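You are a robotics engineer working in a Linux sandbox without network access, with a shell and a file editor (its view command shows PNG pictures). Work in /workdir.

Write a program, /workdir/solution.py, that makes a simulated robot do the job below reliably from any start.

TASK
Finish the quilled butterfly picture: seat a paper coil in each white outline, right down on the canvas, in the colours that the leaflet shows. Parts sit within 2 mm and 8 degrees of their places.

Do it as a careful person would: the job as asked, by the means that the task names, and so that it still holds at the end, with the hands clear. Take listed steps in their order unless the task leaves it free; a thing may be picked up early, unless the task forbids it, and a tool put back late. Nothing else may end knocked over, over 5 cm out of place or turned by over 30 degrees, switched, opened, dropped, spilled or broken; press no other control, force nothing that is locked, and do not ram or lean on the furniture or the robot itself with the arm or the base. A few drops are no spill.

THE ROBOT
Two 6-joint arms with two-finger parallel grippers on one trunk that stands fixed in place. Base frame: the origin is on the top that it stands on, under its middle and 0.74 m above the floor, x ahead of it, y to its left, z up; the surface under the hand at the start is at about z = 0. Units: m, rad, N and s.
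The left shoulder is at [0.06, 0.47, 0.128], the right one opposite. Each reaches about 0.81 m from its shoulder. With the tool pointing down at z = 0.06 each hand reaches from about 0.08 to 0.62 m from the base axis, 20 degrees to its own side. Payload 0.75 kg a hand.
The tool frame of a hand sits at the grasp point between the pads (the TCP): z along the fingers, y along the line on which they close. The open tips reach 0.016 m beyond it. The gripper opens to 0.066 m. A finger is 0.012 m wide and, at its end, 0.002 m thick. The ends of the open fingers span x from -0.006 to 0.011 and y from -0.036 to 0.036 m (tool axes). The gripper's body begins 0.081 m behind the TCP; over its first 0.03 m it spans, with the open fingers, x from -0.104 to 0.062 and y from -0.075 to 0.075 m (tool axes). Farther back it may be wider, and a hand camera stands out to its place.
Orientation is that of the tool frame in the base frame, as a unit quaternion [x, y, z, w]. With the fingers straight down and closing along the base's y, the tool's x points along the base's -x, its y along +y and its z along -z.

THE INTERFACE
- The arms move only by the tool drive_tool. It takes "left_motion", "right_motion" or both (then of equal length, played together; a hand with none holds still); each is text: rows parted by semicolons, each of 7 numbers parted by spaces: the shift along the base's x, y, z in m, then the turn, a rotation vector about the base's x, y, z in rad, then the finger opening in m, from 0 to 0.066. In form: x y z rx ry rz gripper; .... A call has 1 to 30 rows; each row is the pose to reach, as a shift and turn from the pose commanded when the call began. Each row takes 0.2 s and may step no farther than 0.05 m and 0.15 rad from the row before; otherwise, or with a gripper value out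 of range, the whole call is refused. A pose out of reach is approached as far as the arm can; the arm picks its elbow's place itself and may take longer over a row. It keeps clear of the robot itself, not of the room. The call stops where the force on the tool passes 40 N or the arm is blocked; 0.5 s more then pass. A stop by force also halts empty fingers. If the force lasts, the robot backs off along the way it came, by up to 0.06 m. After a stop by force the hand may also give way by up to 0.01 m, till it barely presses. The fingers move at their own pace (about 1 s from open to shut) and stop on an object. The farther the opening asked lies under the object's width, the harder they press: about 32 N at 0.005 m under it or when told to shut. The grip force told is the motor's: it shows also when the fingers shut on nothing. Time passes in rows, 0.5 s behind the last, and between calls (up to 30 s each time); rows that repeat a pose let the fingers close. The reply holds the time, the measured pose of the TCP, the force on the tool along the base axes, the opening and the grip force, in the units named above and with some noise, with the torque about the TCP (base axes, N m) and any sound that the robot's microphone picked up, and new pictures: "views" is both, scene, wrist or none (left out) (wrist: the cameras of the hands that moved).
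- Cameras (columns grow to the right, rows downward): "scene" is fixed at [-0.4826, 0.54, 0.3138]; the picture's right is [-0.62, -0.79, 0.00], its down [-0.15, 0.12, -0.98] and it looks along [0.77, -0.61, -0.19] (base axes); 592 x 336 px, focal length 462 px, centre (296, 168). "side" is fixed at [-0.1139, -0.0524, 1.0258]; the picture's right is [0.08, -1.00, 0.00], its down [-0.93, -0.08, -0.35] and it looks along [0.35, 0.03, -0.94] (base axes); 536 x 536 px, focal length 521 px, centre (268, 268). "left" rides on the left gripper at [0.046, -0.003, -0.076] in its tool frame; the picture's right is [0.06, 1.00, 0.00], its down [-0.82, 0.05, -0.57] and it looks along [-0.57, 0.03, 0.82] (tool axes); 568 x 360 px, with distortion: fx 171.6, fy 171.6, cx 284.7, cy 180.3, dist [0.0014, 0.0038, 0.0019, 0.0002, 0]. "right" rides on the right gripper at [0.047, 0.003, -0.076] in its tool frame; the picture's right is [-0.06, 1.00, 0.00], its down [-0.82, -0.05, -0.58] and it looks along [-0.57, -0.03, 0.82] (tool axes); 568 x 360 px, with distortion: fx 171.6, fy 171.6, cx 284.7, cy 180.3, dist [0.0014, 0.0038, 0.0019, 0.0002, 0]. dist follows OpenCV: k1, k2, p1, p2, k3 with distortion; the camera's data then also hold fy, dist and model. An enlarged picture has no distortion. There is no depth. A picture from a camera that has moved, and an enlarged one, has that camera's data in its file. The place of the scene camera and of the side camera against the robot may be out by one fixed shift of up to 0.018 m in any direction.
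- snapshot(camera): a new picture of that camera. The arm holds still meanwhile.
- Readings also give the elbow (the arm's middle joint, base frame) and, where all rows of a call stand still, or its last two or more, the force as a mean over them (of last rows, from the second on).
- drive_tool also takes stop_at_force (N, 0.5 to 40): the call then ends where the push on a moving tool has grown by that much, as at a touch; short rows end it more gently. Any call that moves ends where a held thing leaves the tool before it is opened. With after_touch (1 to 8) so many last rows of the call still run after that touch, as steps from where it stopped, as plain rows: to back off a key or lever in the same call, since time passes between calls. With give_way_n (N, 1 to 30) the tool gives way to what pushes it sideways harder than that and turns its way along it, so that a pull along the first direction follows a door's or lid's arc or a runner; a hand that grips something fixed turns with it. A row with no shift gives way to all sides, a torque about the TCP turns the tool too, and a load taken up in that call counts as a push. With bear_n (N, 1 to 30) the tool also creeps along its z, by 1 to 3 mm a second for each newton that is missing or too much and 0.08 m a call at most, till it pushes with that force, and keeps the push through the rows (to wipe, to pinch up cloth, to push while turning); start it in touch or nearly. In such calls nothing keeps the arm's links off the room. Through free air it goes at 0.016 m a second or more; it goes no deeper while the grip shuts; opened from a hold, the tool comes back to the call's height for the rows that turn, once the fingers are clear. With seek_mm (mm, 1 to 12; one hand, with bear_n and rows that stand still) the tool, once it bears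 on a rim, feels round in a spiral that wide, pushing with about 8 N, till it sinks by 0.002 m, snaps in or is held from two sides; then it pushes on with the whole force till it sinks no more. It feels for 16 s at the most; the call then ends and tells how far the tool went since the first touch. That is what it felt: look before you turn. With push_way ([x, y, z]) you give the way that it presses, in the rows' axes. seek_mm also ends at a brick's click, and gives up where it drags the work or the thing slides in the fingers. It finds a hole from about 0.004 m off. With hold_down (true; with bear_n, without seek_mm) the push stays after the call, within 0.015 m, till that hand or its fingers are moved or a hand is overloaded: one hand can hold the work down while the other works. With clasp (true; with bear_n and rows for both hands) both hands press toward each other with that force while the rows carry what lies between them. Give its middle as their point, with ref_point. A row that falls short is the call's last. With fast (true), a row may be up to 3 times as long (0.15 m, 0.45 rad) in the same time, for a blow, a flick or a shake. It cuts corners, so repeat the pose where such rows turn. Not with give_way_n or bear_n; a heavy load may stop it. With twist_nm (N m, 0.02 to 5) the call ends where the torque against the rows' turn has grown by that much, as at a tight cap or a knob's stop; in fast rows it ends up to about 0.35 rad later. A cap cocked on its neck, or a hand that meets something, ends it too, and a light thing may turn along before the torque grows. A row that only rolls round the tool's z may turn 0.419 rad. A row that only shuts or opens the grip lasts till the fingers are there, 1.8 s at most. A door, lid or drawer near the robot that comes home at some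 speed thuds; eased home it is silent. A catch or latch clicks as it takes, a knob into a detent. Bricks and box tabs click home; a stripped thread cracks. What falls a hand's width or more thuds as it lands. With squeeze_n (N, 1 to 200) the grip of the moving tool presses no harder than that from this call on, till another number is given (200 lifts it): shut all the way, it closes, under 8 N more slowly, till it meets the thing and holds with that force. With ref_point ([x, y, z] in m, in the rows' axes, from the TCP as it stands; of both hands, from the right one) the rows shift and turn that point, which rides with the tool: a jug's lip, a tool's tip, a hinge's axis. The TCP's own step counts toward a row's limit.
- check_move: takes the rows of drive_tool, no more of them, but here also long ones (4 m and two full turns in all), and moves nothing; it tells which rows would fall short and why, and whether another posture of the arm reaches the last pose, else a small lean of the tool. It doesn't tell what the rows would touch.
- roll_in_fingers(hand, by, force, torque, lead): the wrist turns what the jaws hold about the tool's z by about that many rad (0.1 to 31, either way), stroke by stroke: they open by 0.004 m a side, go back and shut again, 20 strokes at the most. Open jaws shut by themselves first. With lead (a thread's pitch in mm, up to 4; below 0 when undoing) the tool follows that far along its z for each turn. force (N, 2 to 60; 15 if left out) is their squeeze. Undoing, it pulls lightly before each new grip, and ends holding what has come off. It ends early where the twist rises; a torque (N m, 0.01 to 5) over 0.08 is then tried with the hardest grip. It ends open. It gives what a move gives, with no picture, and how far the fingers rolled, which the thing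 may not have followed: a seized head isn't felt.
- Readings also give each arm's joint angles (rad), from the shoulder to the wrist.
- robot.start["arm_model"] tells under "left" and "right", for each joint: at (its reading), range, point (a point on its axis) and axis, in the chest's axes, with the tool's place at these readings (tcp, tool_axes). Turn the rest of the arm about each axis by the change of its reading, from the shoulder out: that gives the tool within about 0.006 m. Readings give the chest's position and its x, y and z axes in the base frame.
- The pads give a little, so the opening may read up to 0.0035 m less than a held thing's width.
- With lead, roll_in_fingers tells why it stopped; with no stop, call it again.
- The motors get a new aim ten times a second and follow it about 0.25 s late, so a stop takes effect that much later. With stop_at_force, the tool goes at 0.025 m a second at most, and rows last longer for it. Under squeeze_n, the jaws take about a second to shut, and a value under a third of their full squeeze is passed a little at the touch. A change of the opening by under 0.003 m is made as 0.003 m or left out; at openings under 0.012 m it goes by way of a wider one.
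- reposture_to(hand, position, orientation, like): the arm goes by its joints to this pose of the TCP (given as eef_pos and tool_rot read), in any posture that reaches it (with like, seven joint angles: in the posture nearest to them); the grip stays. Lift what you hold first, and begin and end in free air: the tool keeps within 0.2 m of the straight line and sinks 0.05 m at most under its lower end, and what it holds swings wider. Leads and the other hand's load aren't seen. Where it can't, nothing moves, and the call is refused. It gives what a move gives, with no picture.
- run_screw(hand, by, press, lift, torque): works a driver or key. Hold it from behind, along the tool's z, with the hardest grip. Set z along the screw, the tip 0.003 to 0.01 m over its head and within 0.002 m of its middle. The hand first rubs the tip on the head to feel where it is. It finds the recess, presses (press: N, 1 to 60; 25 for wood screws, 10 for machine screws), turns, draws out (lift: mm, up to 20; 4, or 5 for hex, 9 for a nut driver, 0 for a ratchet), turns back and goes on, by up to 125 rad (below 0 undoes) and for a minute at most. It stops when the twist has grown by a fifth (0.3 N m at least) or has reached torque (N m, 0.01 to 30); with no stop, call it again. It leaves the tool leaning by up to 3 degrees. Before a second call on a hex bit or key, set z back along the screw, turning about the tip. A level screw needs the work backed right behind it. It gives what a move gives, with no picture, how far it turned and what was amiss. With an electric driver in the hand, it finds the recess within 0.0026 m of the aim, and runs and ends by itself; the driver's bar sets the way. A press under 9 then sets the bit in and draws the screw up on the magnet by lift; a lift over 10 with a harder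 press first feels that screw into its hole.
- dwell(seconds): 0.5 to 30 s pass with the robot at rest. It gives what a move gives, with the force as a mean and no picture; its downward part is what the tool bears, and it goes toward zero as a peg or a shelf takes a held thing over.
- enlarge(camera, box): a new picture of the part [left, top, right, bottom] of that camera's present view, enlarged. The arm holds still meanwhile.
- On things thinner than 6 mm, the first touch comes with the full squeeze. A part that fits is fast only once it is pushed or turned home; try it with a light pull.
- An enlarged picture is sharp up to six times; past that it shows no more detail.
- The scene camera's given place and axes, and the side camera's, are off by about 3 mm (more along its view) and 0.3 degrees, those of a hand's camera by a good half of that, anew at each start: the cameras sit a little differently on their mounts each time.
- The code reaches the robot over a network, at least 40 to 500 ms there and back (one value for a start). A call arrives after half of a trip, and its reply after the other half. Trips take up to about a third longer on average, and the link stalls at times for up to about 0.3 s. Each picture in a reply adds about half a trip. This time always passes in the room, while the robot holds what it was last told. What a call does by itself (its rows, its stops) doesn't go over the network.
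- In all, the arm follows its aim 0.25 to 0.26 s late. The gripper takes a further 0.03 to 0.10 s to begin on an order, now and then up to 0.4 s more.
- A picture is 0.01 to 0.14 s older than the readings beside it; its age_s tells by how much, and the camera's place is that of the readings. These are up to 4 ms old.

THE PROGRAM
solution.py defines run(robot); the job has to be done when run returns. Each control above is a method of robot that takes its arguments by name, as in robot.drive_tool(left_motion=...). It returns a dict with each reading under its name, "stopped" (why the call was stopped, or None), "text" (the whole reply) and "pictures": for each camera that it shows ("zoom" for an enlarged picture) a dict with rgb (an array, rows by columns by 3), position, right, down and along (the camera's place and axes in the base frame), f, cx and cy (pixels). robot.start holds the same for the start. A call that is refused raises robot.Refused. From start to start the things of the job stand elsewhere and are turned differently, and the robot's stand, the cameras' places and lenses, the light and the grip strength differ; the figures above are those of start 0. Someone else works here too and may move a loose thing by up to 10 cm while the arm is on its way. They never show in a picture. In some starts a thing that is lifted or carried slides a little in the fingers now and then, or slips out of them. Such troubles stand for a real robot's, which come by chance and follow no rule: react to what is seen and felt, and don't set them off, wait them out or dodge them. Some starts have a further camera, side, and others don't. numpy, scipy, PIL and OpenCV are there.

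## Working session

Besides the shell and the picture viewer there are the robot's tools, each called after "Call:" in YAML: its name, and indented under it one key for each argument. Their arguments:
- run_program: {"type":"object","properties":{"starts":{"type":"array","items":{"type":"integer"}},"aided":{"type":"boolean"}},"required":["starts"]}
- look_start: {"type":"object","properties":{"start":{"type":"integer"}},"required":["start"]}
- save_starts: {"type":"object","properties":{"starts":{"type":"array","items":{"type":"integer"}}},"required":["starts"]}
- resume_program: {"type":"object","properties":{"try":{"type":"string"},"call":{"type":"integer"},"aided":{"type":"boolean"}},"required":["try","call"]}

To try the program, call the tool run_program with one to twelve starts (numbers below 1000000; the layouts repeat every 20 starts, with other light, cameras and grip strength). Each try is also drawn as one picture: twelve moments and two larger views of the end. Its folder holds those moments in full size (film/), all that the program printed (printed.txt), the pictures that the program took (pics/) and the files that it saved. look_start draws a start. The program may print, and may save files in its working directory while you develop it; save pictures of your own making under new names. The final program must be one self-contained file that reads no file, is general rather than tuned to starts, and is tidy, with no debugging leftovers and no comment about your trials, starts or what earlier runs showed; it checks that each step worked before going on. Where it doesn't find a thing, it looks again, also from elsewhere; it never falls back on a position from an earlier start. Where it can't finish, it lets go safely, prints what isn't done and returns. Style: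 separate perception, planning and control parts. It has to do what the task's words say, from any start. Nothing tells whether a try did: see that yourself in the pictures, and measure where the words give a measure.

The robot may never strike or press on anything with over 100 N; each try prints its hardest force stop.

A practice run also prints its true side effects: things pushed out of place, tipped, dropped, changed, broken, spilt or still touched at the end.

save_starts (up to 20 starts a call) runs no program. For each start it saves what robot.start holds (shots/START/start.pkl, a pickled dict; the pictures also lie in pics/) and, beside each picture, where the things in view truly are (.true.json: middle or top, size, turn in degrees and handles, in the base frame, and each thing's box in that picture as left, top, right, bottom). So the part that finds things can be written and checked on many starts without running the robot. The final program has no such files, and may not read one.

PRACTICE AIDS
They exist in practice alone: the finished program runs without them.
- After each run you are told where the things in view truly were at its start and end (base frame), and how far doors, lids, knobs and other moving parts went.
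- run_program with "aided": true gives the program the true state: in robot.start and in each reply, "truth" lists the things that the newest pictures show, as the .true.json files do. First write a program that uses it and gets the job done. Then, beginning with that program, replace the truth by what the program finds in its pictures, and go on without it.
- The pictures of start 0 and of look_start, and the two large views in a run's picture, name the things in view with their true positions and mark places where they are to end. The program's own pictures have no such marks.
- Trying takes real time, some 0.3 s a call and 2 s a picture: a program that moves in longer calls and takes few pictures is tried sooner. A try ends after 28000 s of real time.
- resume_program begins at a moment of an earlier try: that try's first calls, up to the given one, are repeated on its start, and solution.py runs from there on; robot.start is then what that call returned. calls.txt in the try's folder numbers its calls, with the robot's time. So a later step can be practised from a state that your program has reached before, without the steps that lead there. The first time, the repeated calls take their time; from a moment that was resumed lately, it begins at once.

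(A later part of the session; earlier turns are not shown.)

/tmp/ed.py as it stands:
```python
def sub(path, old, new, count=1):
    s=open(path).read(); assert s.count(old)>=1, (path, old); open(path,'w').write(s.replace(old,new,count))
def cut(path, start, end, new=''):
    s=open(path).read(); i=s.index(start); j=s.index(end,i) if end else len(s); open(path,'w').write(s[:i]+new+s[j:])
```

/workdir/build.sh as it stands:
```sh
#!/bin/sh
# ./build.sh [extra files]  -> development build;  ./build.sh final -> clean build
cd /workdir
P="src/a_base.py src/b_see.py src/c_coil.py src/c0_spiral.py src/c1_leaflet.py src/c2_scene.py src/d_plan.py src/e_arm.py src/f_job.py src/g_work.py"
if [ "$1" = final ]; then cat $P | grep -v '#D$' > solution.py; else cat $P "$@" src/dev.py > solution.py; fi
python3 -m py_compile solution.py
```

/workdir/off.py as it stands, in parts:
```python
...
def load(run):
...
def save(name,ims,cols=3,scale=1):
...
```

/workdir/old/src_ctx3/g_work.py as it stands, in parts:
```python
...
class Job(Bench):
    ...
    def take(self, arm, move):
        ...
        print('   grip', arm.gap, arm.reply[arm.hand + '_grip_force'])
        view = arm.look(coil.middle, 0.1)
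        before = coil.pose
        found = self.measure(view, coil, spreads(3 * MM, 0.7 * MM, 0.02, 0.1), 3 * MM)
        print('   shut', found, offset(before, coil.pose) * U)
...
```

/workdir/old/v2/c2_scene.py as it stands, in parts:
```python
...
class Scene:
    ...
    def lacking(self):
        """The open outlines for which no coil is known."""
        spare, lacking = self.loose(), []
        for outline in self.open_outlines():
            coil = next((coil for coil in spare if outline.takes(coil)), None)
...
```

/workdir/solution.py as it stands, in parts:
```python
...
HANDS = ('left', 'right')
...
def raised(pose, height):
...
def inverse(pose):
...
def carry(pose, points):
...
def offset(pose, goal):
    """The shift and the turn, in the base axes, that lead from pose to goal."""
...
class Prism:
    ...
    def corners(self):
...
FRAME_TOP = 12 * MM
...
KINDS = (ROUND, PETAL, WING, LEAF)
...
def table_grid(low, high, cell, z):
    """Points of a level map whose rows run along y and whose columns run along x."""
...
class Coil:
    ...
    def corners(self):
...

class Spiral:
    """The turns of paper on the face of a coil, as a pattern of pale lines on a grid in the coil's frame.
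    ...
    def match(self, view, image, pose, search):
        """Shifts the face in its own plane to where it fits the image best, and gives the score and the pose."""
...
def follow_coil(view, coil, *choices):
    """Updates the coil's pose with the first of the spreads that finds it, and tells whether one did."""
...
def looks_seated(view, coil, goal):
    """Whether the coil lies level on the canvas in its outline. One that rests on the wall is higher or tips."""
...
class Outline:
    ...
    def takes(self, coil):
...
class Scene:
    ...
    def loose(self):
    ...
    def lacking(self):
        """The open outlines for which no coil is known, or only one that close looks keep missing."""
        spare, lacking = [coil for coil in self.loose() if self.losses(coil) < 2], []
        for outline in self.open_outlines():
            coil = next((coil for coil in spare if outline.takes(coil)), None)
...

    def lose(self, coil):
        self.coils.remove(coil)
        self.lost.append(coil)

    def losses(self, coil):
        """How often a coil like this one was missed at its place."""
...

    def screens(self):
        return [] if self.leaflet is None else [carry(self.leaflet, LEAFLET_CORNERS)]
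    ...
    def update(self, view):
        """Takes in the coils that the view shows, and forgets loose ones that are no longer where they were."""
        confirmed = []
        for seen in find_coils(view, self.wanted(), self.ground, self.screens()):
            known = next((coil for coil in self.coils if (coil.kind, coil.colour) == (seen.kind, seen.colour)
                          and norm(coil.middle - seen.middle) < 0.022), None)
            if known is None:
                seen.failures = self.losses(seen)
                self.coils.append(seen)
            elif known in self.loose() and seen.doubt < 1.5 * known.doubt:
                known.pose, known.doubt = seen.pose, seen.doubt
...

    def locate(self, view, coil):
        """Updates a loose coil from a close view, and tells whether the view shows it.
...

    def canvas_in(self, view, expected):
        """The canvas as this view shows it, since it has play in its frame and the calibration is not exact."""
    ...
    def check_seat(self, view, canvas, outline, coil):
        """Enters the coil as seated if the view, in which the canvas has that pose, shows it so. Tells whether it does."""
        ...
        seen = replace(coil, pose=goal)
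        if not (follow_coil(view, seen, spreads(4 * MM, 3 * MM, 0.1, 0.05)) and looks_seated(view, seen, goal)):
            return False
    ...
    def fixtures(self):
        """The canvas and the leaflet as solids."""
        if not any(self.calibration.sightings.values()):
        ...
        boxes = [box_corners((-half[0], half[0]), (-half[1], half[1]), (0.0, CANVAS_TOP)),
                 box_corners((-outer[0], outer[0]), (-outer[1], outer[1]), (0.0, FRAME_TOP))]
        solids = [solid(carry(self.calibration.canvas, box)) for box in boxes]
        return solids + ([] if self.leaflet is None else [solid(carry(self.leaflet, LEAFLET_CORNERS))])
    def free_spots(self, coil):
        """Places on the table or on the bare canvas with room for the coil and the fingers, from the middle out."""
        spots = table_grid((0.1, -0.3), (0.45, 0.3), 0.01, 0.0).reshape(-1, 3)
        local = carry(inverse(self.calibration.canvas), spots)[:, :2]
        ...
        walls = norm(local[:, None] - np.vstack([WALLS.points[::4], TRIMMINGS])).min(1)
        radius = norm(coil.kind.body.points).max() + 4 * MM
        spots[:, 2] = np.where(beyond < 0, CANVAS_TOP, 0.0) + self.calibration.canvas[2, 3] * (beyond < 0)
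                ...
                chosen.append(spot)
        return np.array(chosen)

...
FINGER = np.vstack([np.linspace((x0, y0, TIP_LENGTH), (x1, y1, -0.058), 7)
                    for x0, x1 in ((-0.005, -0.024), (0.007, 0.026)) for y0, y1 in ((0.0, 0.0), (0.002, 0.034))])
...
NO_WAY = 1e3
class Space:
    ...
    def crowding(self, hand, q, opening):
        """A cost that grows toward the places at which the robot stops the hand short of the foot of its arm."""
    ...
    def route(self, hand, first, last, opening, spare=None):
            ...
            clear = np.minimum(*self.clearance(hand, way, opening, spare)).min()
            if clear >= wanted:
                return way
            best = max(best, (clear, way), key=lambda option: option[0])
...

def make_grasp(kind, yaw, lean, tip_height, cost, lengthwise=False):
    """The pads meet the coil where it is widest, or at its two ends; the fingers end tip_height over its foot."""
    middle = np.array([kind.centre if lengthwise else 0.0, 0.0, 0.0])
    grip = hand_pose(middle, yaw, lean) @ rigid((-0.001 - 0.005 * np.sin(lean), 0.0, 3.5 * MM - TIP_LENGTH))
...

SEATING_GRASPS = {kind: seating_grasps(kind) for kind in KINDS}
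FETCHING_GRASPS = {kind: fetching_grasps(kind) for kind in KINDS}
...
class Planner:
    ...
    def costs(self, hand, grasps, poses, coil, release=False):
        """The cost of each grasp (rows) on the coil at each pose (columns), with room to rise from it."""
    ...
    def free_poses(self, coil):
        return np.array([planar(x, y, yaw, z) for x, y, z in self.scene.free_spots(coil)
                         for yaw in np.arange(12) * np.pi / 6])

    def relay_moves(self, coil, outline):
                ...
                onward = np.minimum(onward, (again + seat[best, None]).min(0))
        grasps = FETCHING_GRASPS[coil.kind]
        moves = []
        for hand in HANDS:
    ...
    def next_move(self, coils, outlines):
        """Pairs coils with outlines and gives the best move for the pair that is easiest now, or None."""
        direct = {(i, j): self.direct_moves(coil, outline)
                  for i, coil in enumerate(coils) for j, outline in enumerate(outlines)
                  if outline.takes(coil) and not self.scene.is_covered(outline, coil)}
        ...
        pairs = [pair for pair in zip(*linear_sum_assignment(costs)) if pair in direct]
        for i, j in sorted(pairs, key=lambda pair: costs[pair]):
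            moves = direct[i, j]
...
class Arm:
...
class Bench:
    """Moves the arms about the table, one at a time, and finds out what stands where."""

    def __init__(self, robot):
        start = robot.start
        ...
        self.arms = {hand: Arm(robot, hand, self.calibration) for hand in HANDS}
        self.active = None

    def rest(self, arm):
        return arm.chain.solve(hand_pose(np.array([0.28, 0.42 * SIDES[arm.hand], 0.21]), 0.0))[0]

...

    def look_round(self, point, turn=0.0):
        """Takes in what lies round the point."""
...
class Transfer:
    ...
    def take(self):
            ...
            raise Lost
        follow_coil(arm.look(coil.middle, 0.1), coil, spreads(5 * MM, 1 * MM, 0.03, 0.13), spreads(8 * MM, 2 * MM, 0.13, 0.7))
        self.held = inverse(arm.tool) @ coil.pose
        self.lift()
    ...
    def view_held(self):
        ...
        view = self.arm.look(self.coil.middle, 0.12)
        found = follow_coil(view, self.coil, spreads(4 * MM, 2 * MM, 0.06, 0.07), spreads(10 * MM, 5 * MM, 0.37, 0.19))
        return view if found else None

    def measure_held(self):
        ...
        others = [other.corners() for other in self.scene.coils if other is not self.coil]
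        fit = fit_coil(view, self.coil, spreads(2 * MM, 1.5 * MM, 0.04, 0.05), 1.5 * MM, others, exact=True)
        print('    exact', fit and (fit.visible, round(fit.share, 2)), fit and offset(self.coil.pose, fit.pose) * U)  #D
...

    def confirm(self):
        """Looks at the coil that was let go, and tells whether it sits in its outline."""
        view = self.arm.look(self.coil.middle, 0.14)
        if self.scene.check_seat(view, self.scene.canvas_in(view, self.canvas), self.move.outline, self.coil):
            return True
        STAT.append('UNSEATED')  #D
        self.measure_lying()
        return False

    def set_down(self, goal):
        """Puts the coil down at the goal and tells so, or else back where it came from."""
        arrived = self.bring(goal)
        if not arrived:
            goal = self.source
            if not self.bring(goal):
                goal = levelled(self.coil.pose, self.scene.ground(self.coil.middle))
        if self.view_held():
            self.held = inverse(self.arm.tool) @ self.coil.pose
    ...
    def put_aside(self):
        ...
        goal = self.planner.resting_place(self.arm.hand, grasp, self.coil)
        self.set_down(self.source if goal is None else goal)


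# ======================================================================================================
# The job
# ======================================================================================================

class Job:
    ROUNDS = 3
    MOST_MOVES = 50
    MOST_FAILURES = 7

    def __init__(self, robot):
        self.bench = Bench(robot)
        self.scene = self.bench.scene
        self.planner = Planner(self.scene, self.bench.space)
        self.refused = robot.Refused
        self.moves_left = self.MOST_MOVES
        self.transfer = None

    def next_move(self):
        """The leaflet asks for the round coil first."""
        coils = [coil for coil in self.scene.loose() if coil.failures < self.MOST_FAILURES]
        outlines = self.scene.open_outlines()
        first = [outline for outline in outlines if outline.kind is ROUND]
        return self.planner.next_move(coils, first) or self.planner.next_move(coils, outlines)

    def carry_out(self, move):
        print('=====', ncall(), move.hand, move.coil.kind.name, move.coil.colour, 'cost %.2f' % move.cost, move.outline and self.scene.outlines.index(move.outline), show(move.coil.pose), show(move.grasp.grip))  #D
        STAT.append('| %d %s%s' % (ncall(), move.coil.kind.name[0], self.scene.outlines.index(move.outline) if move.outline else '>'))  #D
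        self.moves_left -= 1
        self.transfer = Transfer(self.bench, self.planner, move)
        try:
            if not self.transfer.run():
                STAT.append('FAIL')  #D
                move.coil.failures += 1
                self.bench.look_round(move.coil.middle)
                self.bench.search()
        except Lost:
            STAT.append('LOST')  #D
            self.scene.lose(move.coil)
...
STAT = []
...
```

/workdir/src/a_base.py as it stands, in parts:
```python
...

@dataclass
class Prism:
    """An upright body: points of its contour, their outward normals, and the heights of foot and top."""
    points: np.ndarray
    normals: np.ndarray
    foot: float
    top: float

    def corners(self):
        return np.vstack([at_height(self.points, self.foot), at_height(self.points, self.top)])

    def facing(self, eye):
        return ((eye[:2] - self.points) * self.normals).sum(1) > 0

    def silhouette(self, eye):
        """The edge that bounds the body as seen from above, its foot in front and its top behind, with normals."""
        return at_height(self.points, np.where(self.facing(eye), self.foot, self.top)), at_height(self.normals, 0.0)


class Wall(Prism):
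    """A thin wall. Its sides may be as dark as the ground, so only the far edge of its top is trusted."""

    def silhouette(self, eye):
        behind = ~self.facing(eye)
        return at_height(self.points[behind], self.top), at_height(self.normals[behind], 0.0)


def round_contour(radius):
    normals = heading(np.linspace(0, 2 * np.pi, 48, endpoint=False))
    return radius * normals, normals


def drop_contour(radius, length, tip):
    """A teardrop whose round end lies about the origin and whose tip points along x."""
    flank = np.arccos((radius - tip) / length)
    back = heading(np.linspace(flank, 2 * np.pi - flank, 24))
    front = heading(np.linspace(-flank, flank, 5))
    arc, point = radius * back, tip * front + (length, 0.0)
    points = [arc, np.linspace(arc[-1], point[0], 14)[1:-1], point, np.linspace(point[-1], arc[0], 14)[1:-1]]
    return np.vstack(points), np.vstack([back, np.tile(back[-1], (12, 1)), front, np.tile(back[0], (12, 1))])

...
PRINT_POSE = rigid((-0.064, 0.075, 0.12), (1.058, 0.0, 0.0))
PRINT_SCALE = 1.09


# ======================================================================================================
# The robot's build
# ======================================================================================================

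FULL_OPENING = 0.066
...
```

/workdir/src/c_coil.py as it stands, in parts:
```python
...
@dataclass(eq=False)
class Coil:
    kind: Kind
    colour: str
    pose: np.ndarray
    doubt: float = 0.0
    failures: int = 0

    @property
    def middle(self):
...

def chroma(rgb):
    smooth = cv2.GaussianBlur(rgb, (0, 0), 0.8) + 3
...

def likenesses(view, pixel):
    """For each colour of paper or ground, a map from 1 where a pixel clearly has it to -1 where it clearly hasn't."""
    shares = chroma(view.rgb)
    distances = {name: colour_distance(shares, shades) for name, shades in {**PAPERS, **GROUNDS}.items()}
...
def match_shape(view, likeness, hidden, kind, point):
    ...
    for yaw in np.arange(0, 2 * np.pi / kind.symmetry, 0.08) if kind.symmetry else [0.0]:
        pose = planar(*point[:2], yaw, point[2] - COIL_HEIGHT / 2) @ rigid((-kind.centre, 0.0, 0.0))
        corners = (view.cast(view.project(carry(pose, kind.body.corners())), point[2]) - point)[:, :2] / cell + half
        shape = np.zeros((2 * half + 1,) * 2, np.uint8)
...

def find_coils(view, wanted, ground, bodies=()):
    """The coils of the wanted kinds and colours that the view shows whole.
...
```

```bash
cd /workdir && grep -l "held thing left" runs/*/trace.txt runs/*/printed.txt 2>/dev/null; python3 - <<'E'
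import json,glob,numpy as np
rows=[]
for s in range(36):
    T={}
    for f in glob.glob(f'shots/{s}/pics/*.true.json'):
        j=json.load(open(f))
        for t in j.get('things',[]): T[(t['name'],tuple(t['centre']))]=t
    T=list(T.values())
    cv=[t for t in T if t['name']=='outlined canvas'];lf=[t for t in T if t['name']=='leaflet']
    if not cv or not lf or s>=20: continue
    cv,lf=cv[0],lf[0]
    a=np.radians(cv['yaw']+90);R=np.array([[np.cos(a),np.sin(a)],[-np.sin(a),np.cos(a)]])
    rel=lambda t:(R@(np.array(t['centre'][:2])-cv['centre'][:2])).round(3)
    co=np.array([rel(t) for t in T if 'coil' in t['name']])
    oth=[(t['name'].split()[-1],*map(float,rel(t)),t['foot_top_z'][1]) for t in T if 'coil' not in t['name'] and t is not cv and t is not lf]
    print(s,cv['centre'][:2],cv['yaw'],'leaflet',rel(lf),lf['yaw']-cv['yaw'],'coils',len(co),co.min(0),co.max(0),oth)
E
```

```text
runs/030_start31/trace.txt
runs/014_start3/printed.txt
runs/030_start31/printed.txt
0 [0.23, -0.03] -90.0 leaflet [ 0.301 -0.001] 4.0 coils 11 [-0.183 -0.335] [0.191 0.318] [('tub', 0.43, 0.3, 0.053)]
1 [0.23, -0.03] -90.0 leaflet [ 0.313 -0.062] 3.0 coils 11 [-0.217 -0.332] [0.2   0.368] [('tub', 0.43, 0.3, 0.053)]
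2 [0.33, -0.03] -90.0 leaflet [0.321 0.003] 7.0 coils 11 [-0.173 -0.373] [0.123 0.369] []
3 [0.28, 0.02] -90.0 leaflet [ 0.341 -0.06 ] 0.0 coils 11 [-0.182 -0.408] [0.202 0.314] [('tub', 0.43, 0.3, 0.053)]
4 [0.28, 0.02] -90.0 leaflet [0.342 0.018] 6.0 coils 11 [-0.215 -0.329] [0.172 0.282] []
5 [0.18, -0.03] -90.0 leaflet [ 0.348 -0.021] 9.0 coils 11 [-0.171 -0.374] [0.18  0.348] [('tub', 0.43, 0.3, 0.053), ('reel', 0.42, -0.36, 0.022), ('sign', 0.4, 0.45, 0.071)]
6 [0.33, 0.07] -90.0 leaflet [ 0.344 -0.099] 6.0 coils 11 [-0.216 -0.346] [0.188 0.352] []
7 [0.23, -0.03] -90.0 leaflet [ 0.32  -0.081] -11.0 coils 11 [-0.213 -0.406] [0.213 0.334] [('tub', 0.43, 0.3, 0.053), ('sign', 0.4, 0.45, 0.071)]
8 [0.33, -0.08] -90.0 leaflet [ 0.34  -0.022] -3.0 coils 11 [-0.119 -0.439] [0.211 0.266] []
9 [0.23, -0.03] -90.0 leaflet [ 0.345 -0.013] -6.0 coils 11 [-0.227 -0.361] [0.173 0.312] []
10 [0.28, 0.02] -90.0 leaflet [ 0.258 -0.056] 0.0 coils 11 [-0.177 -0.333] [0.122 0.389] [('tub', 0.43, 0.3, 0.053), ('sign', 0.4, 0.45, 0.071)]
11 [0.18, -0.03] -90.0 leaflet [ 0.326 -0.059] -2.0 coils 11 [-0.198 -0.409] [0.177 0.311] [('tub', 0.43, 0.3, 0.053), ('reel', 0.42, -0.36, 0.022)]
12 [0.28, 0.02] -90.0 leaflet [0.285 0.031] 7.0 coils 11 [-0.221 -0.388] [0.126 0.341] []
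13 [0.33, 0.07] -90.0 leaflet [ 0.33  -0.055] -4.0 coils 11 [-0.215 -0.364] [0.254 0.271] []
14 [0.28, 0.02] -90.0 leaflet [0.282 0.016] 3.0 coils 11 [-0.273 -0.296] [0.237 0.38 ] []
15 [0.28, -0.08] -90.0 leaflet [ 0.347 -0.027] 5.0 coils 11 [-0.257 -0.285] [0.185 0.341] [('tub', 0.43, 0.3, 0.053)]
16 [0.28, 0.02] -90.0 leaflet [ 0.295 -0.078] 5.0 coils 11 [-0.237 -0.274] [0.138 0.302] []
17 [0.28, -0.03] -90.0 leaflet [ 0.353 -0.052] 0.0 coils 11 [-0.155 -0.301] [0.234 0.278] [('tub', 0.43, 0.3, 0.053), ('sign', 0.4, 0.45, 0.071)]
18 [0.33, 0.07] -90.0 leaflet [ 0.309 -0.045] 13.0 coils 11 [-0.192 -0.374] [0.248 0.26 ] []
19 [0.23, -0.03] -90.0 leaflet [0.337 0.026] 1.0 coils 11 [-0.181 -0.286] [0.267 0.375] [('tub', 0.43, 0.3, 0.053), ('sign', 0.4, 0.45, 0.071)]
```

```bash
cd /workdir && cat > /tmp/w1.py <<'E'
exec(open('off.py').read())
ims=[]
for s,cx,cy in ((0,.23,-.03),(5,.18,-.03)):
    st=pickle.load(open(f'shots/{s}/start.pkl','rb'))
    cam='side' if 'side' in st['pictures'] else 'left'
    p=st['pictures'][cam];C=camera_pose(p);im=p['rgb'].copy()
    for xr,col in((.36,(0,255,255)),(.44,(255,0,0)),(.5,(0,255,0))):
        pts=np.array([(cx+xr,y,0) for y in np.arange(-.7,.7,.01)]);l=(pts-C[:3,3])@C[:3,:3];px=l[:,:2]/l[:,2:]*p['f']+(p['cx'],p['cy'])
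        for u in px: cv2.circle(im,(int(u[0]),int(u[1])),0,col,-1)
    ims.append(im)
save('wall',ims,2,1.3)
E
python3 /tmp/w1.py
```

```text
(no output)
```

View /workdir/v/wall.png

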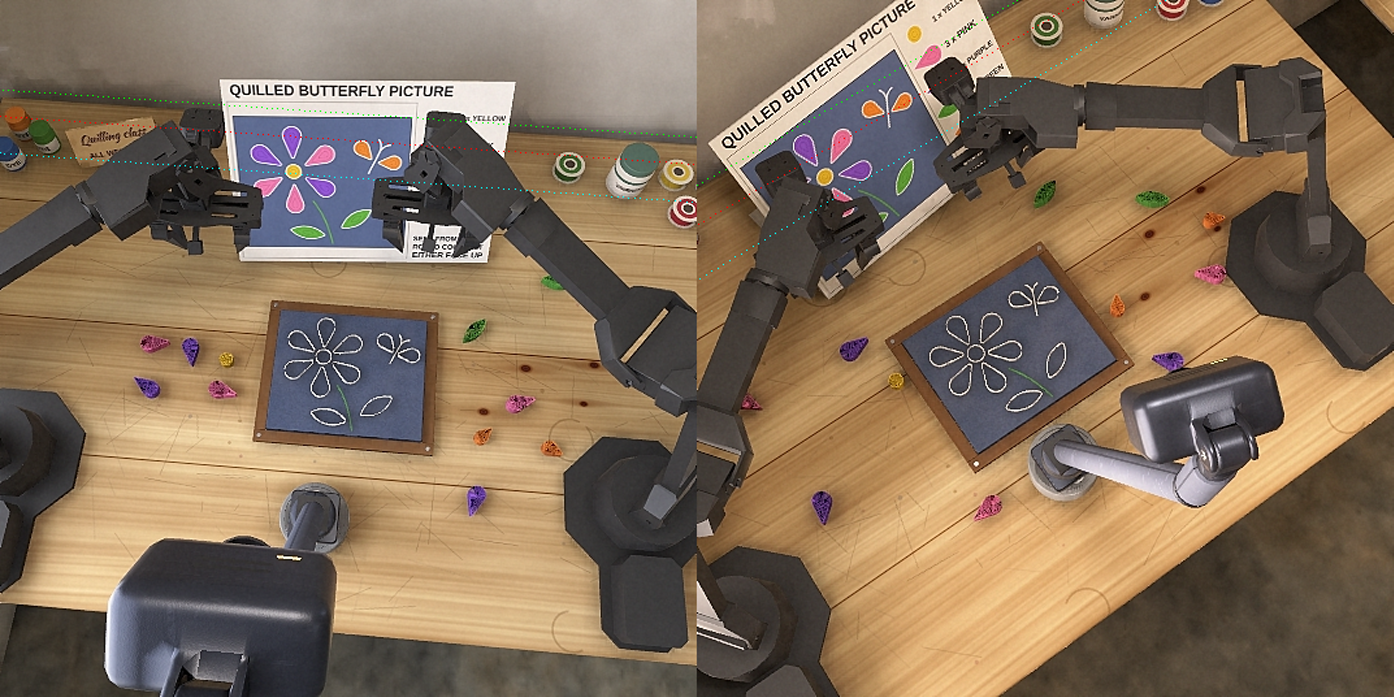

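```bash
cd /workdir && mkdir -p old/v3 && cp src/*.py old/v3/ && cat > /tmp/e1.py <<'E'
exec(open('/tmp/ed.py').read())
A,B,C,C0,C2,D,E_,F,G=['src/%s.py'%n for n in 'a_base b_see c_coil c0_spiral c2_scene d_plan e_arm f_job g_work'.split()]
sub(A,"PRINT_SCALE = 1.09\n","""PRINT_SCALE = 1.09

# The back of the table, in the frame of the canvas: a row of other people's things, and the room's wall.
BACK_ROW = box_corners((-1.0, 1.0), (0.35, 1.0), (0.0, 0.09))
BACK_WALL = box_corners((-1.0, 1.0), (0.46, 1.0), (0.0, 1.0))
WORK_RADIUS = 0.6
""")
sub(C,"""class Coil:
    kind: Kind""","""class Coil:
    \"\"\"Of a toppled coil, the pose tells only where its middle is and which way it is longest.\"\"\"
    kind: Kind""")
sub(C,"    failures: int = 0\n","    failures: int = 0\n    toppled: bool = False\n")
sub(C,"def chroma(rgb):","""def pose_about(kind, middle, yaw=0.0):
    \"\"\"The level pose of a coil of this kind that has its middle there.\"\"\"
    return planar(*middle[:2], yaw, middle[2] - COIL_HEIGHT / 2) @ rigid((-kind.centre, 0.0, 0.0))


def chroma(rgb):""")
sub(C,"pose = planar(*point[:2], yaw, point[2] - COIL_HEIGHT / 2) @ rigid((-kind.centre, 0.0, 0.0))\n        corners","pose = pose_about(kind, point, yaw)\n        corners")
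sub(C,'''def likenesses(view, pixel):
    """For each colour of paper or ground, a map from 1 where a pixel clearly has it to -1 where it clearly hasn't."""
    shares = chroma(view.rgb)''','''def typical_pixel(view):
    return view.pixel_size(view.cast(np.flip(view.rgb.shape[:2]) * (0.5, 0.3), COIL_HEIGHT))


def likenesses(view):
    """For each colour of paper or ground, a map from 1 where a pixel clearly has it to -1 where it clearly hasn't."""
    shares, pixel = chroma(view.rgb), typical_pixel(view)''')
cut(C,"def find_coils(",None,'''@dataclass
class Patch:
    """Pixels of one colour of paper, and where their middle is if they show a coil that lies flat."""
    view: View
    mask: np.ndarray
    point: np.ndarray

    def is_solid(self):
        """Whether it is too thick to be a line, or the rim of something else."""
        depth = cv2.distanceTransform(self.mask.astype(np.uint8), cv2.DIST_L2, 3).max()
        return depth * self.view.pixel_size(self.point) > 3.5 * MM


def find_patches(view, likeness, hidden, ground):
    """The patches that are large enough and well seen. ground gives the height of what lies under a point."""
    mask = filled(((likeness > 0.3) & ~hidden).astype(np.uint8), typical_pixel(view))
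    count, labels, stats, centroids = cv2.connectedComponentsWithStats(mask)
    for label, area, centroid in zip(range(1, count), stats[1:, cv2.CC_STAT_AREA], centroids[1:]):
        point = view.cast(centroid, ground(view.cast(centroid, CANVAS_TOP + COIL_HEIGHT / 2)) + COIL_HEIGHT / 2)
        pixel = view.pixel_size(point)
        if area * pixel ** 2 > 120 * MM ** 2 and pixel < 1.8 * MM and view.eye[2] > 0.55 * norm(view.eye - point):
            yield Patch(view, labels == label, point)


def find_coils(view, wanted, ground, bodies=()):
    """The coils of the wanted kinds and colours that the view shows whole. The bodies hide what is behind them."""
    hidden, maps, found = view.fingers | view.shadow(bodies, 3 * MM), likenesses(view), []
    for kind, colour in wanted:
        for patch in find_patches(view, maps[colour], hidden, ground):
            pose, quality = match_shape(view, maps[colour], hidden, kind, patch.point)
            if quality > 0.25:
                fit = fit_coil(view, Coil(kind, colour, pose), spreads(2 * MM, 0.5 * MM, 0.003, 0.1), 2.5 * MM, bodies)
                pose = levelled(fit.pose, pose[2, 3]) if fit else pose
                found.append(Coil(kind, colour, pose, view.pixel_size(patch.point) / quality ** 2))
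    return found


def triangulate(kind, above, aside):
    """The pose of a coil, however it lies, from its patches as seen from above and from aside; None if they disagree."""
    eyes = np.array([above.view.eye, aside.view.eye])
    rays = unit(np.array([above.point, aside.point]) - eyes)
    lengths = np.linalg.lstsq(rays.T * (1, -1), eyes[1] - eyes[0], rcond=None)[0]
    ends = eyes + lengths[:, None] * rays
    if norm(np.cross(*rays)) < 0.25 or norm(ends[0] - ends[1]) > 5 * MM:
        return None
    middle, yaws = ends.mean(0), np.radians(np.arange(0, 180, 3))
    spots = above.view.cast(np.argwhere(above.mask)[:, ::-1], middle[2])[:, :2]
    widths = np.ptp(spots @ heading(yaws + np.pi / 2).T, axis=0)
    print('    triangulated', middle * 1e3, 'miss %.1f' % (norm(ends[0] - ends[1]) * 1e3), 'yaw %.0f widths %.1f %.1f' % (57.3 * yaws[widths.argmin()], 1e3 * widths.min(), 1e3 * widths.max()))  #D
    return pose_about(kind, middle, yaws[widths.argmin()])
''')
E
python3 /tmp/e1.py; python3 - <<'E'
import json,glob
# do colours and kinds pair the same way in every layout?
import pickle,sys
exec(open('/workdir/off.py').read())
for r in sorted(glob.glob('/workdir/runs/026_*')):
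    s=set()
    for l in open(r+'/trace.txt'):
        if l.startswith('====='): s.add(tuple(l.split()[3:5]))
    print(r[-7:],sorted(s))
E
```

```text
start21 [('leaf', 'green'), ('petal', 'pink'), ('petal', 'purple'), ('round', 'yellow'), ('wing', 'orange')]
start22 [('leaf', 'green'), ('petal', 'pink'), ('petal', 'purple'), ('round', 'yellow'), ('wing', 'orange')]
start23 [('leaf', 'green'), ('petal', 'pink'), ('petal', 'purple'), ('round', 'yellow'), ('wing', 'orange')]
start24 [('leaf', 'green'), ('petal', 'pink'), ('petal', 'purple'), ('round', 'yellow'), ('wing', 'orange')]
start25 [('leaf', 'green'), ('petal', 'pink'), ('petal', 'purple'), ('round', 'yellow'), ('wing', 'orange')]
start26 [('leaf', 'green'), ('petal', 'pink'), ('petal', 'purple'), ('round', 'yellow'), ('wing', 'orange')]
start27 [('leaf', 'green'), ('petal', 'pink'), ('petal', 'purple'), ('round', 'yellow'), ('wing', 'orange')]
start29 [('leaf', 'green'), ('petal', 'pink'), ('petal', 'purple'), ('round', 'yellow'), ('wing', 'orange')]
start30 [('leaf', 'green'), ('petal', 'pink'), ('petal', 'purple'), ('round', 'yellow'), ('wing', 'orange')]
start31 [('petal', 'pink'), ('petal', 'purple'), ('round', 'yellow'), ('wing', 'orange')]
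```

```bash
cd /workdir && cat > /tmp/e2.py <<'E'
exec(open('/tmp/ed.py').read())
A,B,C,C0,C2,D,E_,F,G=['src/%s.py'%n for n in 'a_base b_see c_coil c0_spiral c2_scene d_plan e_arm f_job g_work'.split()]
sub(C,'''    for kind, colour in wanted:
        for patch in find_patches(view, maps[colour], hidden, ground):
            pose, quality = match_shape(view, maps[colour], hidden, kind, patch.point)
''','''    for colour in sorted({colour for _, colour in wanted}):
        for patch in find_patches(view, maps[colour], hidden, ground):
            matches = [(*match_shape(view, maps[colour], hidden, kind, patch.point), kind)
                       for kind, its_colour in wanted if its_colour == colour]
            pose, quality, kind = max(matches, key=lambda match: match[1])
''')
# ---- scene
sub(C2,'''        """The open outlines for which no coil is known, or only one that close looks keep missing."""
        spare, lacking = [coil for coil in self.loose() if self.losses(coil) < 2], []
''','''        """The open outlines for which no coil is known."""
        spare, lacking = self.loose(), []
''')
sub(C2,'''    def lose(self, coil):
        self.coils.remove(coil)
''','''    def lose(self, coil):
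        if coil in self.coils:
            self.coils.remove(coil)
''')
sub(C2,'''    def screens(self):''','''    def is_on_table(self, point):
        """Whether a coil can lie at that point, since things farther off may have the colours of the paper too."""
        local = carry(inverse(self.calibration.canvas), point)
        return norm(local[:2]) < WORK_RADIUS and local[1] < BACK_ROW[:, 1].min()

    def screens(self):''')
sub(C2,'''        """Takes in the coils that the view shows, and forgets loose ones that are no longer where they were."""
''','''        """Takes in the coils that the view shows, and forgets loose ones that are no longer where they were.

        At a place where a coil was missed before, it takes a closer look than this to believe in one."""
''')
sub(C2,'''            if known is None:
                seen.failures = self.losses(seen)
                self.coils.append(seen)
            elif known in self.loose()''','''            if known is None and self.is_on_table(seen.middle) and not self.losses(seen):
                self.coils.append(seen)
            elif known in self.loose()''')
cut(C2,"    def locate(self","    def canvas_in",'''    def unknown_patches(self, view, colour):
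        """The patches of that colour which no known coil explains."""
        hidden = view.fingers | view.shadow(self.screens() + [coil.corners() for coil in self.coils], 2 * MM)
        patches = find_patches(view, likenesses(view)[colour], hidden, self.ground)
        return [patch for patch in patches if self.is_on_table(patch.point) and patch.is_solid()]

    def strays(self, view):
        """What may be lacking coils in the view, though they do not show their usual shape."""
        strays = [Coil(kind, colour, pose_about(kind, patch.point))
                  for kind, colour in {(outline.kind, outline.colour) for outline in self.lacking()}
                  for patch in self.unknown_patches(view, colour)]
        return [stray for stray in strays if self.losses(stray) < 4]

    def take_in(self, stray, above, aside):
        """Enters a stray, lying flat or toppled, if two close views show a body there. Tells whether they do."""
        patches = [min(self.unknown_patches(view, stray.colour), key=lambda patch: norm(patch.point - stray.middle),
                       default=None) for view in (above, aside)]
        pose = triangulate(stray.kind, *patches) if all(patches) else None
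        if pose is None or not -3.5 * MM < pose[2, 3] - self.ground(pose[:3, 3]) < 2 * COIL_HEIGHT:
            return False
        stray.pose, stray.failures = pose, self.losses(stray)
        stray.toppled = not self.locate(aside, stray)
        self.coils.append(stray)
        return True

    def locate(self, view, coil):
        """Updates a loose coil from a close view, and tells whether the view shows it.

        It may have been turned, or have tipped on a wall. Seen too flat for its spiral, it is known by its edges."""
        seen = replace(coil)
        if not follow_coil(view, seen, spreads(8 * MM, 1 * MM, SLIGHT_TILT, 0.19),
                           spreads(0.02, 2 * MM, SLIGHT_TILT, np.pi), spreads(0.012, 5 * MM, 0.37, 0.37)):
            if unit(view.eye - coil.middle)[2] > 0.57:
                return False
            alike = [other.corners() for other in self.coils if other is not coil and other.colour == coil.colour]
            fit = fit_coil(view, coil, spreads(6 * MM, 0.5 * MM, 0.005, 0.15), 6 * MM, alike)
            print('    edges', fit and (fit.visible, round(fit.share, 2)), fit and offset(coil.pose, fit.pose) * U)  #D
            STAT.append('e')  #D
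            if fit is None:
                return False
            seen.pose = fit.pose
        if any(norm(other.middle - seen.middle) < 0.012 for other in self.coils if other is not coil):
            return False
        coil.pose, coil.doubt, coil.toppled = levelled(seen.pose, seen.middle[2] - COIL_HEIGHT / 2), 0.0, False
        return True

''')
sub(C2,"follow_coil(view, seen, spreads(4 * MM, 3 * MM, 0.1, 0.05)) and looks_seated(view, seen, goal)):","follow_coil(view, seen, spreads(4 * MM, 3 * MM, SLIGHT_TILT, 0.05)) and looks_seated(view, seen, goal)):")
sub(C2,'''        """The canvas and the leaflet as solids."""''','''        """The canvas and its frame, the back of the table and the leaflet as solids."""''')
sub(C2,'''(0.0, FRAME_TOP))]
''','''(0.0, FRAME_TOP)), BACK_ROW, BACK_WALL]
''')
sub(C2,"spots = table_grid((0.1, -0.3), (0.45, 0.3), 0.01, 0.0)","spots = table_grid((0.1, -0.35), (0.5, 0.35), 0.01, 0.0)")
sub(C2,"radius = norm(coil.kind.body.points).max() + 4 * MM","radius = 0.05 if coil.toppled else norm(coil.kind.body.points).max() + 4 * MM")
sub(C2,"        return np.array(chosen)","        return chosen")
sub(C0,'''class Spiral:''','''# Seen from straight above, a face tells little of its tilt, so a fit first assumes that the tilt has hardly changed.
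SLIGHT_TILT = 0.01


class Spiral:''')
# ---- planning
sub(D,'''            if clear >= wanted:
''','''            if clear >= wanted and (self.crowding(hand, way, opening) < NO_WAY).all():
''')
sub(D,'''cost, lengthwise=False):
    """The pads meet the coil where it is widest, or at its two ends; the fingers end tip_height over its foot."""
    middle = np.array([kind.centre if lengthwise else 0.0, 0.0, 0.0])''','''cost, centred=False):
    """The pads meet the coil where it is widest, or at its middle; the fingers end tip_height over its foot."""
    middle = np.array([kind.centre if centred else 0.0, 0.0, 0.0])''')
sub(D,'''SEATING_GRASPS = {''','''def righting_grasps(kind):
    """Grasps across a toppled coil. The high ones reach it between other coils."""
    return [make_grasp(kind, yaw, lean, height * MM, 0.5 * (height - 5.5), True)
            for yaw in (0.0, np.pi) for lean in np.arange(-4, 7) * 0.15 for height in (5.5, 9.0, 13.0)]


RIGHTING_GRASPS = {kind: righting_grasps(kind) for kind in KINDS}
SEATING_GRASPS = {''')
sub(D,'''        return np.array([planar(x, y, yaw, z) for x, y, z in self.scene.free_spots(coil)
                         for yaw in np.arange(12) * np.pi / 6])''','''        """Poses at which the coil can be put down; where no place is free, it can stay at its own."""
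        own = (*coil.pose[:2, 3], self.scene.ground(coil.middle))
        return np.array([planar(x, y, yaw, z) for x, y, z in self.scene.free_spots(coil) or [own]
                         for yaw in np.arange(12) * np.pi / 6])''')
sub(D,"        grasps = FETCHING_GRASPS[coil.kind]\n","        grasps = (RIGHTING_GRASPS if coil.toppled else FETCHING_GRASPS)[coil.kind]\n")
sub(D,'''        direct = {(i, j): self.direct_moves(coil, outline)
''','''        direct = {(i, j): [] if coil.toppled else self.direct_moves(coil, outline)
''')
sub(D,"key=lambda pair: costs[pair]):","key=lambda pair: costs[pair] - 20 * coils[pair[0]].toppled):")
# ---- bench
sub(F,'''one at a time, and finds out what stands where."""
''','''one at a time, and finds out what stands where."""
    MOST_SEARCH_VIEWS = 120
''')
sub(F,"        self.active = None\n\n    def rest","        self.active = None\n        self.views_left = self.MOST_SEARCH_VIEWS\n\n    def rest")
cut(F,"    def look_round(",None,'''    def close_up(self, point, lean=0.45):
        """A close view of the point, by the hand in use if it can get one; else None."""
        first = self.active.hand if self.active else hand_for(point)
        hands = sorted(HANDS, key=lambda hand: hand != first)
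        return next(filter(None, (self.look_at(hand, point, 0.16, 0.2, lean=lean) for hand in hands)), None)

    def find_again(self, coil):
        """Updates a loose coil from a close view, and tells whether it is there."""
        view = self.close_up(coil.middle)
        return view is not None and self.scene.locate(view, coil)

    def examine(self, stray):
        STAT.append('x')  #D
        self.views_left -= 2
        views = [self.close_up(stray.middle, lean) for lean in (-0.1, 0.6)]
        if not (all(views) and self.scene.take_in(stray, *views)):
            self.scene.lose(stray)

    def look_round(self, point, turn=0.0):
        """Takes in what lies round the point."""
        hand = hand_for(point)
        view = self.look_at(hand, (*point[:2], 0.0), 0.28, 0.5, turn * SIDES[hand])
        if view:
            self.scene.update(view)
            for stray in sorted(self.scene.strays(view), key=lambda stray: norm(stray.middle[:2] - point[:2])):
                if any(outline.takes(stray) for outline in self.scene.lacking()):
                    self.examine(stray)

    def search(self, near=None):
        """Looks again, first round the point and then everywhere, until a coil is known for each open outline."""
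        stops = []
        if near is not None:
            stops += [(near + (shift, 0.0, 0.0), 0.0) for shift in (0.0, -0.1, 0.1)]
        for turn in (-0.6, 0.5):
            stops += [((x, y * side, 0.0), turn) for side in (1, -1) for y in (0.12, 0.38)
                      for x in (0.0, 0.13, 0.26, 0.39, 0.52)]
        for place, turn in stops:
            if self.scene.lacking() and self.views_left > 0 and self.scene.is_on_table(place):
                STAT.append('s')  #D
                self.views_left -= 1
                self.look_round(place, turn)

    def recheck(self):
        """Looks closely at each loose coil, and forgets those that aren't there."""
        for coil in self.scene.loose():
            if not self.find_again(coil):
                self.scene.lose(coil)
''')
# ---- work
sub(G,"        follow_coil(arm.look(coil.middle, 0.1), coil, spreads(5 * MM, 1 * MM, 0.03, 0.13), spreads(8 * MM, 2 * MM, 0.13, 0.7))\n",
"""        view = arm.look(coil.middle, 0.1)
        follow_coil(view, coil, spreads(5 * MM, 1 * MM, SLIGHT_TILT, 0.13), spreads(8 * MM, 2 * MM, 0.13, 0.7))
""")
sub(G,"        found = follow_coil(view, self.coil, spreads(4 * MM, 2 * MM, 0.06, 0.07), spreads(10 * MM, 5 * MM, 0.37, 0.19))\n        return view if found else None\n",
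"""        choices = spreads(4 * MM, 2 * MM, SLIGHT_TILT, 0.07), spreads(10 * MM, 5 * MM, 0.37, 0.19)
        return view if follow_coil(view, self.coil, *choices) else None
""")
sub(G,"spreads(2 * MM, 1.5 * MM, 0.04, 0.05), 1.5 * MM, others","spreads(2 * MM, 1.5 * MM, 0.015, 0.05), 1.5 * MM, others")
cut(G,"    def confirm(self):","    def set_down",'''    def confirm(self):
        """Looks at the coil that was let go, if need be from aside too, and tells whether it sits in its outline."""
        def is_seated(view):
            return view and self.scene.check_seat(view, self.scene.canvas_in(view, self.canvas), self.move.outline, self.coil)

        if is_seated(self.arm.look(self.coil.middle, 0.14)):
            return True
        STAT.append('again')  #D
        view = self.bench.close_up(self.coil.middle)
        if is_seated(view):
            return True
        STAT.append('UNSEATED')  #D
        if not (view and self.scene.locate(view, self.coil)):
            raise Lost
        return False

''')
sub(G,'''        self.set_down(self.source if goal is None else goal)
''','''        self.set_down(self.source if goal is None else goal)


class Righting(Transfer):
    """Brings a toppled coil to a free place, and pushes it over there if it stands on its side."""
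    OPENING = 0.05
    # The way of the pushing fingertip: how far it is past the coil's near face, and how far over the coil's top.
    PUSH = MM * np.array([(-4, -8), (5, 0), (15, 2), (26, 2)])

    def run(self):
        if not (self.approach() and self.take()):
            return self.give_up(self.source)
        goal = self.move.goal if self.bring(self.move.goal) else levelled(self.coil.pose, self.scene.ground(self.coil.middle))
        standing = self.arm.gap < COIL_HEIGHT + 2.5 * MM
        self.arm.go(raised(goal, 0.018) @ inverse(self.held))
        self.lower(goal, 8 * MM)
        self.lower(goal, (1.5 if standing else -1.5) * MM)
        self.check_grip()
        self.arm.grip(self.OPENING)
        self.held, self.coil.pose = None, goal
        if standing:
            self.push_over(goal[2, 3] + self.coil.kind.width)
        self.arm.rise(APPROACH_HEIGHT)
        if not self.bench.find_again(self.coil):
            raise Lost
        return True

    def measure_lying(self):
        """A toppled coil shows no spiral, so its pose stays as it was found."""

    def grips(self):
        return self.arm.gap > 0.6 * COIL_HEIGHT

    def push_over(self, top):
        STAT.append('push')  #D
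        tool = self.arm.tool
        way, tips = unit(tool[:3, 1] * (1, 1, 0)), carry(tool, FINGER)[:, 2].min()
        shifts = [way * ((self.OPENING - COIL_HEIGHT) / 2 + past) + (0.0, 0.0, top + over - tips) for past, over in self.PUSH]
        self.arm.follow([self.arm.angles_for(rigid(shift) @ tool) for shift in shifts], step=4 * MM)
        self.coil.pose = rigid(way * (COIL_HEIGHT + self.coil.kind.width) / 2) @ self.coil.pose
''')
sub(G,"self.transfer = Transfer(self.bench, self.planner, move)","self.transfer = (Righting if move.coil.toppled else Transfer)(self.bench, self.planner, move)")
E
python3 /tmp/e2.py && ./build.sh && grep -n "Coil(\|\.doubt" solution.py | head -20
```

```text
764:                fit = fit_coil(view, Coil(kind, colour, pose), spreads(2 * MM, 0.5 * MM, 0.003, 0.1), 2.5 * MM, bodies)
766:                found.append(Coil(kind, colour, pose, view.pixel_size(patch.point) / quality ** 2))
1046:            elif known in self.loose() and seen.doubt < 1.5 * known.doubt:
1047:                known.pose, known.doubt = seen.pose, seen.doubt
1062:        strays = [Coil(kind, colour, pose_about(kind, patch.point))
1097:        coil.pose, coil.doubt, coil.toppled = levelled(seen.pose, seen.middle[2] - COIL_HEIGHT / 2), 0.0, False
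```

```bash
cd /workdir && cat > inject.py <<'E'


# ---- practice only: let go of the coil on the way, to exercise the recovery ----
_bring = Transfer.bring
_dropped = set()
_rng = np.random.default_rng()
def _bring2(self, goal):
    key = self.move.outline and self.scene.outlines.index(self.move.outline)
    if self.move.outline is not None and key not in _dropped and type(self) is Transfer:
        _dropped.add(key)
        if _rng.random() < INJECT:
            arm = self.arm
            tool = goal @ inverse(self.held)
            q, cost = self.space.rate(arm.hand, raised(tool, TRAVEL_HEIGHT - goal[2, 3])[None], arm.gap, self.coil)
            way = self.space.route(arm.hand, arm.q + arm.offsets, q[0], arm.opening, self.coil) if cost[0] < NO_WAY else None
            if way is not None:
                arm.follow(way[:_rng.integers(1, len(way) + 1)] - arm.offsets)
                here, tilt = arm.tool, 0.0
                if _rng.random() < TILTED:
                    for t in _rng.permutation([0.95, -0.95]):
                        there = raised(here, 0.004) @ rigid(turn=(t, 0, 0))
                        qq, ok = arm.chain.solve(there, arm.q + arm.offsets)
                        if ok and self.space.strain(arm.hand, qq[None])[0] < 3 and min(self.space.clearance(arm.hand, qq[None], 0.05, self.coil))[0] > 0.008 and np.abs(qq - arm.q).max() < 1.6:
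                            arm.go(there); tilt = t
                            break
                STAT.append('INJ%.0f' % (tilt * 57))
                arm.grip(0.06)
                arm.go(raised(arm.tool, 0.02))
                arm.go(raised(here, 0.02))
                arm.grip(0.0)
                self.check_grip()
    return _bring(self, goal)
Transfer.bring = _bring2
INJECT, TILTED = 0.5, 0.7
E
./build.sh inject.py
```

```text
(no output)
```

Call:
run_program:
  starts: [32,33]

```text
start 32: the program ran to its end; ended at 835 s after 550 calls; force stops 0; side effects: none; picture: runs/031_start32/film.png
truly, at the start (base frame, m): round coil middle [0.285, 0.228, 0.008], turned 153.0 degrees; petal coil middle [0.359, 0.287, 0.008], turned 142.0 degrees; petal coil middle [0.308, 0.36, 0.008], turned -84.0 degrees; petal coil middle [0.059, -0.073, 0.008], turned 124.0 degrees; petal coil middle [0.246, 0.284, 0.008], turned 33.0 degrees; petal coil middle [0.194, -0.355, 0.008], turned -41.0 degrees; petal coil middle [0.344, 0.202, 0.008], turned -92.0 degrees; leaf coil middle [0.351, -0.283, 0.008], turned -7.0 degrees; leaf coil middle [0.406, -0.369, 0.008], turned -172.0 degrees; wing coil middle [0.232, -0.254, 0.008], turned 74.0 degrees; wing coil middle [0.175, -0.222, 0.008], turned -17.0 degrees; outlined canvas middle [0.28, 0.02, 0.011], turned -90.0 degrees; leaflet middle [0.565, 0.051, 0.133], turned -83.0 degrees
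truly, at the end (base frame, m): round coil middle [0.302, 0.062, 0.025], turned 18.0 degrees; petal coil middle [0.281, 0.098, 0.025], turned 120.0 degrees; petal coil middle [0.28, 0.025, 0.025], turned -120.0 degrees; petal coil middle [0.323, 0.098, 0.025], turned 60.0 degrees; petal coil middle [0.323, 0.026, 0.025], turned -60.0 degrees; petal coil middle [0.261, 0.062, 0.025], turned -180.0 degrees; petal coil middle [0.344, 0.062, 0.025], turned 0.0 degrees; leaf coil middle [0.228, -0.026, 0.025], turned 125.0 degrees; leaf coil middle [0.205, 0.044, 0.025], turned -100.0 degrees; wing coil middle [0.316, -0.073, 0.025], turned -90.0 degrees; wing coil middle [0.333, -0.037, 0.025], turned 40.0 degrees; ribbon reel middle [0.625, -0.54, 0.011], turned -90.0 degrees; ribbon reel middle [0.61, -0.61, 0.011], turned -90.0 degrees; varnish tub middle [0.68, -0.44, 0.04], turned -90.0 degrees; quilling class sign middle [0.68, 0.47, 0.036], turned -74.0 degrees; outlined canvas middle [0.28, 0.02, 0.011], turned -90.0 degrees
# DROP 67 [298.08 114.17  69.42  -0.33  -0.45 -62.5 ]
# DROP 104 [338.81 227.65  71.29  -0.75  -1.59 -45.95]
# DROP 144 [322.45  16.43  71.49  -0.33   0.09 119.33]
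# DROP 163 [329.14 133.06  68.84  -0.23  -0.85 -98.5 ]
# DROP 181 [ 309.88 -109.69   68.06    0.02   -0.57  -38.54]
# DROP 221 [ 277.76 -154.25   65.79    0.49    0.11 -122.41]
# DROP 353 [257.39 -23.05  66.13  -2.61   1.49 110.63]
# DROP 452 [239.9   74.06  69.83  -0.59   0.32  18.71]
# DROP 510 [ 298.82 -104.01   68.7    -0.93    2.74  125.85]
# | 51 r0 INJ54 LOST s | 70 r0 11.3 | 89 p4 INJ-54 LOST s | 107 p2 0.2 | 128 p1 INJ-54 LOST s | 147 p3 INJ-54 LOST s | 166 l9 INJ0 LOST s | 184 l9 -0.4 | 205 w7 INJ-54 LOST s | 224 w7 -0.2 | 243 p5 LOST s x | 252 p> push | 268 p1 h -0.1 | 293 p6 -0.1 | 313 w8 LOST s x | 322 w> push | 338 l10 INJ0 LOST s | 356 l10 c 0.1 c | 377 p> | 396 p3 0.2 | 417 p> | 437 p5 INJ0 LOST s | 456 p5 0.2 | 475 p4 0.2 c | 494 w8 INJ0 LOST s | 514 w8 c 0.2 c | 534 || 550 calls

start 33: the program ran to its end; ended at 1216 s after 865 calls; force stops 0; side effects: none; picture: runs/031_start33/film.png
truly, at the start (base frame, m): round coil middle [0.355, 0.303, 0.008], turned -79.0 degrees; petal coil middle [0.584, 0.322, 0.008], turned 41.0 degrees; petal coil middle [0.43, 0.341, 0.008], turned 103.0 degrees; petal coil middle [0.157, -0.008, 0.008], turned 2.0 degrees; petal coil middle [0.115, 0.211, 0.008], turned 150.0 degrees; petal coil middle [0.344, -0.294, 0.008], turned -168.0 degrees; petal coil middle [0.498, 0.157, 0.008], turned 6.0 degrees; leaf coil middle [0.42, -0.13, 0.008], turned 125.0 degrees; leaf coil middle [0.468, -0.221, 0.008], turned -35.0 degrees; wing coil middle [0.348, -0.156, 0.008], turned 79.0 degrees; wing coil middle [0.263, -0.246, 0.008], turned -103.0 degrees; outlined canvas middle [0.33, 0.07, 0.011], turned -90.0 degrees; leaflet middle [0.66, 0.015, 0.133], turned -94.0 degrees
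truly, at the end (base frame, m): round coil middle [0.352, 0.113, 0.025], turned -169.0 degrees; petal coil middle [0.331, 0.148, 0.025], turned 120.0 degrees; petal coil middle [0.393, 0.112, 0.025], turned 0.0 degrees; petal coil middle [0.33, 0.076, 0.025], turned -120.0 degrees; petal coil middle [0.31, 0.113, 0.025], turned 179.0 degrees; petal coil middle [0.373, 0.077, 0.025], turned -60.0 degrees; petal coil middle [0.373, 0.149, 0.025], turned 60.0 degrees; leaf coil middle [0.256, 0.096, 0.025], turned -100.0 degrees; leaf coil middle [0.277, 0.024, 0.025], turned 125.0 degrees; wing coil middle [0.395, -0.035, 0.026], turned -86.0 degrees; wing coil middle [0.366, -0.022, 0.025], turned -90.0 degrees; outlined canvas middle [0.33, 0.071, 0.011], turned -90.0 degrees; ribbon reel middle [0.675, -0.49, 0.011], turned -90.0 degrees
# DROP 81 [407.24 109.84  69.84   0.12   0.37 179.84]
# DROP 124 [339.94 -27.76  69.67  -0.14  -0.19   8.52]
# DROP 164 [368.69 -40.24  69.22   0.35  -0.36  75.89]
# DROP 368 [324.79  58.96  71.08  -0.21   0.85  52.21]
# DROP 501 [237.26 128.39  65.13  -0.1   -0.62  -8.83]
Not done: a wing outline has no coil.
Not done: a leaf outline has no coil.
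# | 47 r0 -0.9 | 67 p2 INJ0 LOST s | 85 p3 -0.3 | 105 l9 INJ-54 LOST s | 127 l9 -0.7 | 148 w8 INJ54 LOST s | 167 p2 0.5 | 188 l10 LOST s x | 197 l> push | 213 w8 LOST s x s x s s s s x s x s s s s s s s s s s s s s s s s s s s s x x s s s s s s s s s s s s s s s s | 331 w8 -0.1 | 350 p6 INJ0 LOST s s s s s s s x s s s s s s s s s s s s s s s s s s s s x s s s s s s s s s s s s s s s s | 466 p6 0.4 | 486 p5 INJ54 LOST s s s s s s s s s s s s | 526 p4 0.6 | 545 p1 FAIL | 567 p> LOST | 570 l10 0.2 again UNSEATED FAIL x | 598 p5 h 0.2 | 623 p1 FAIL | 643 l10 h 6.5 tips2.6 FAIL | 679 p> | 699 p1 4.4 -0.2 | 727 l10 0.3 | 747 REDO10 | 759 l10 0.6 | 778 REDO10 | 790 l10 h h 7.2 tips4.3 FAIL | 830 l10 -0.3 | 850 REDO10 || 865 calls
```

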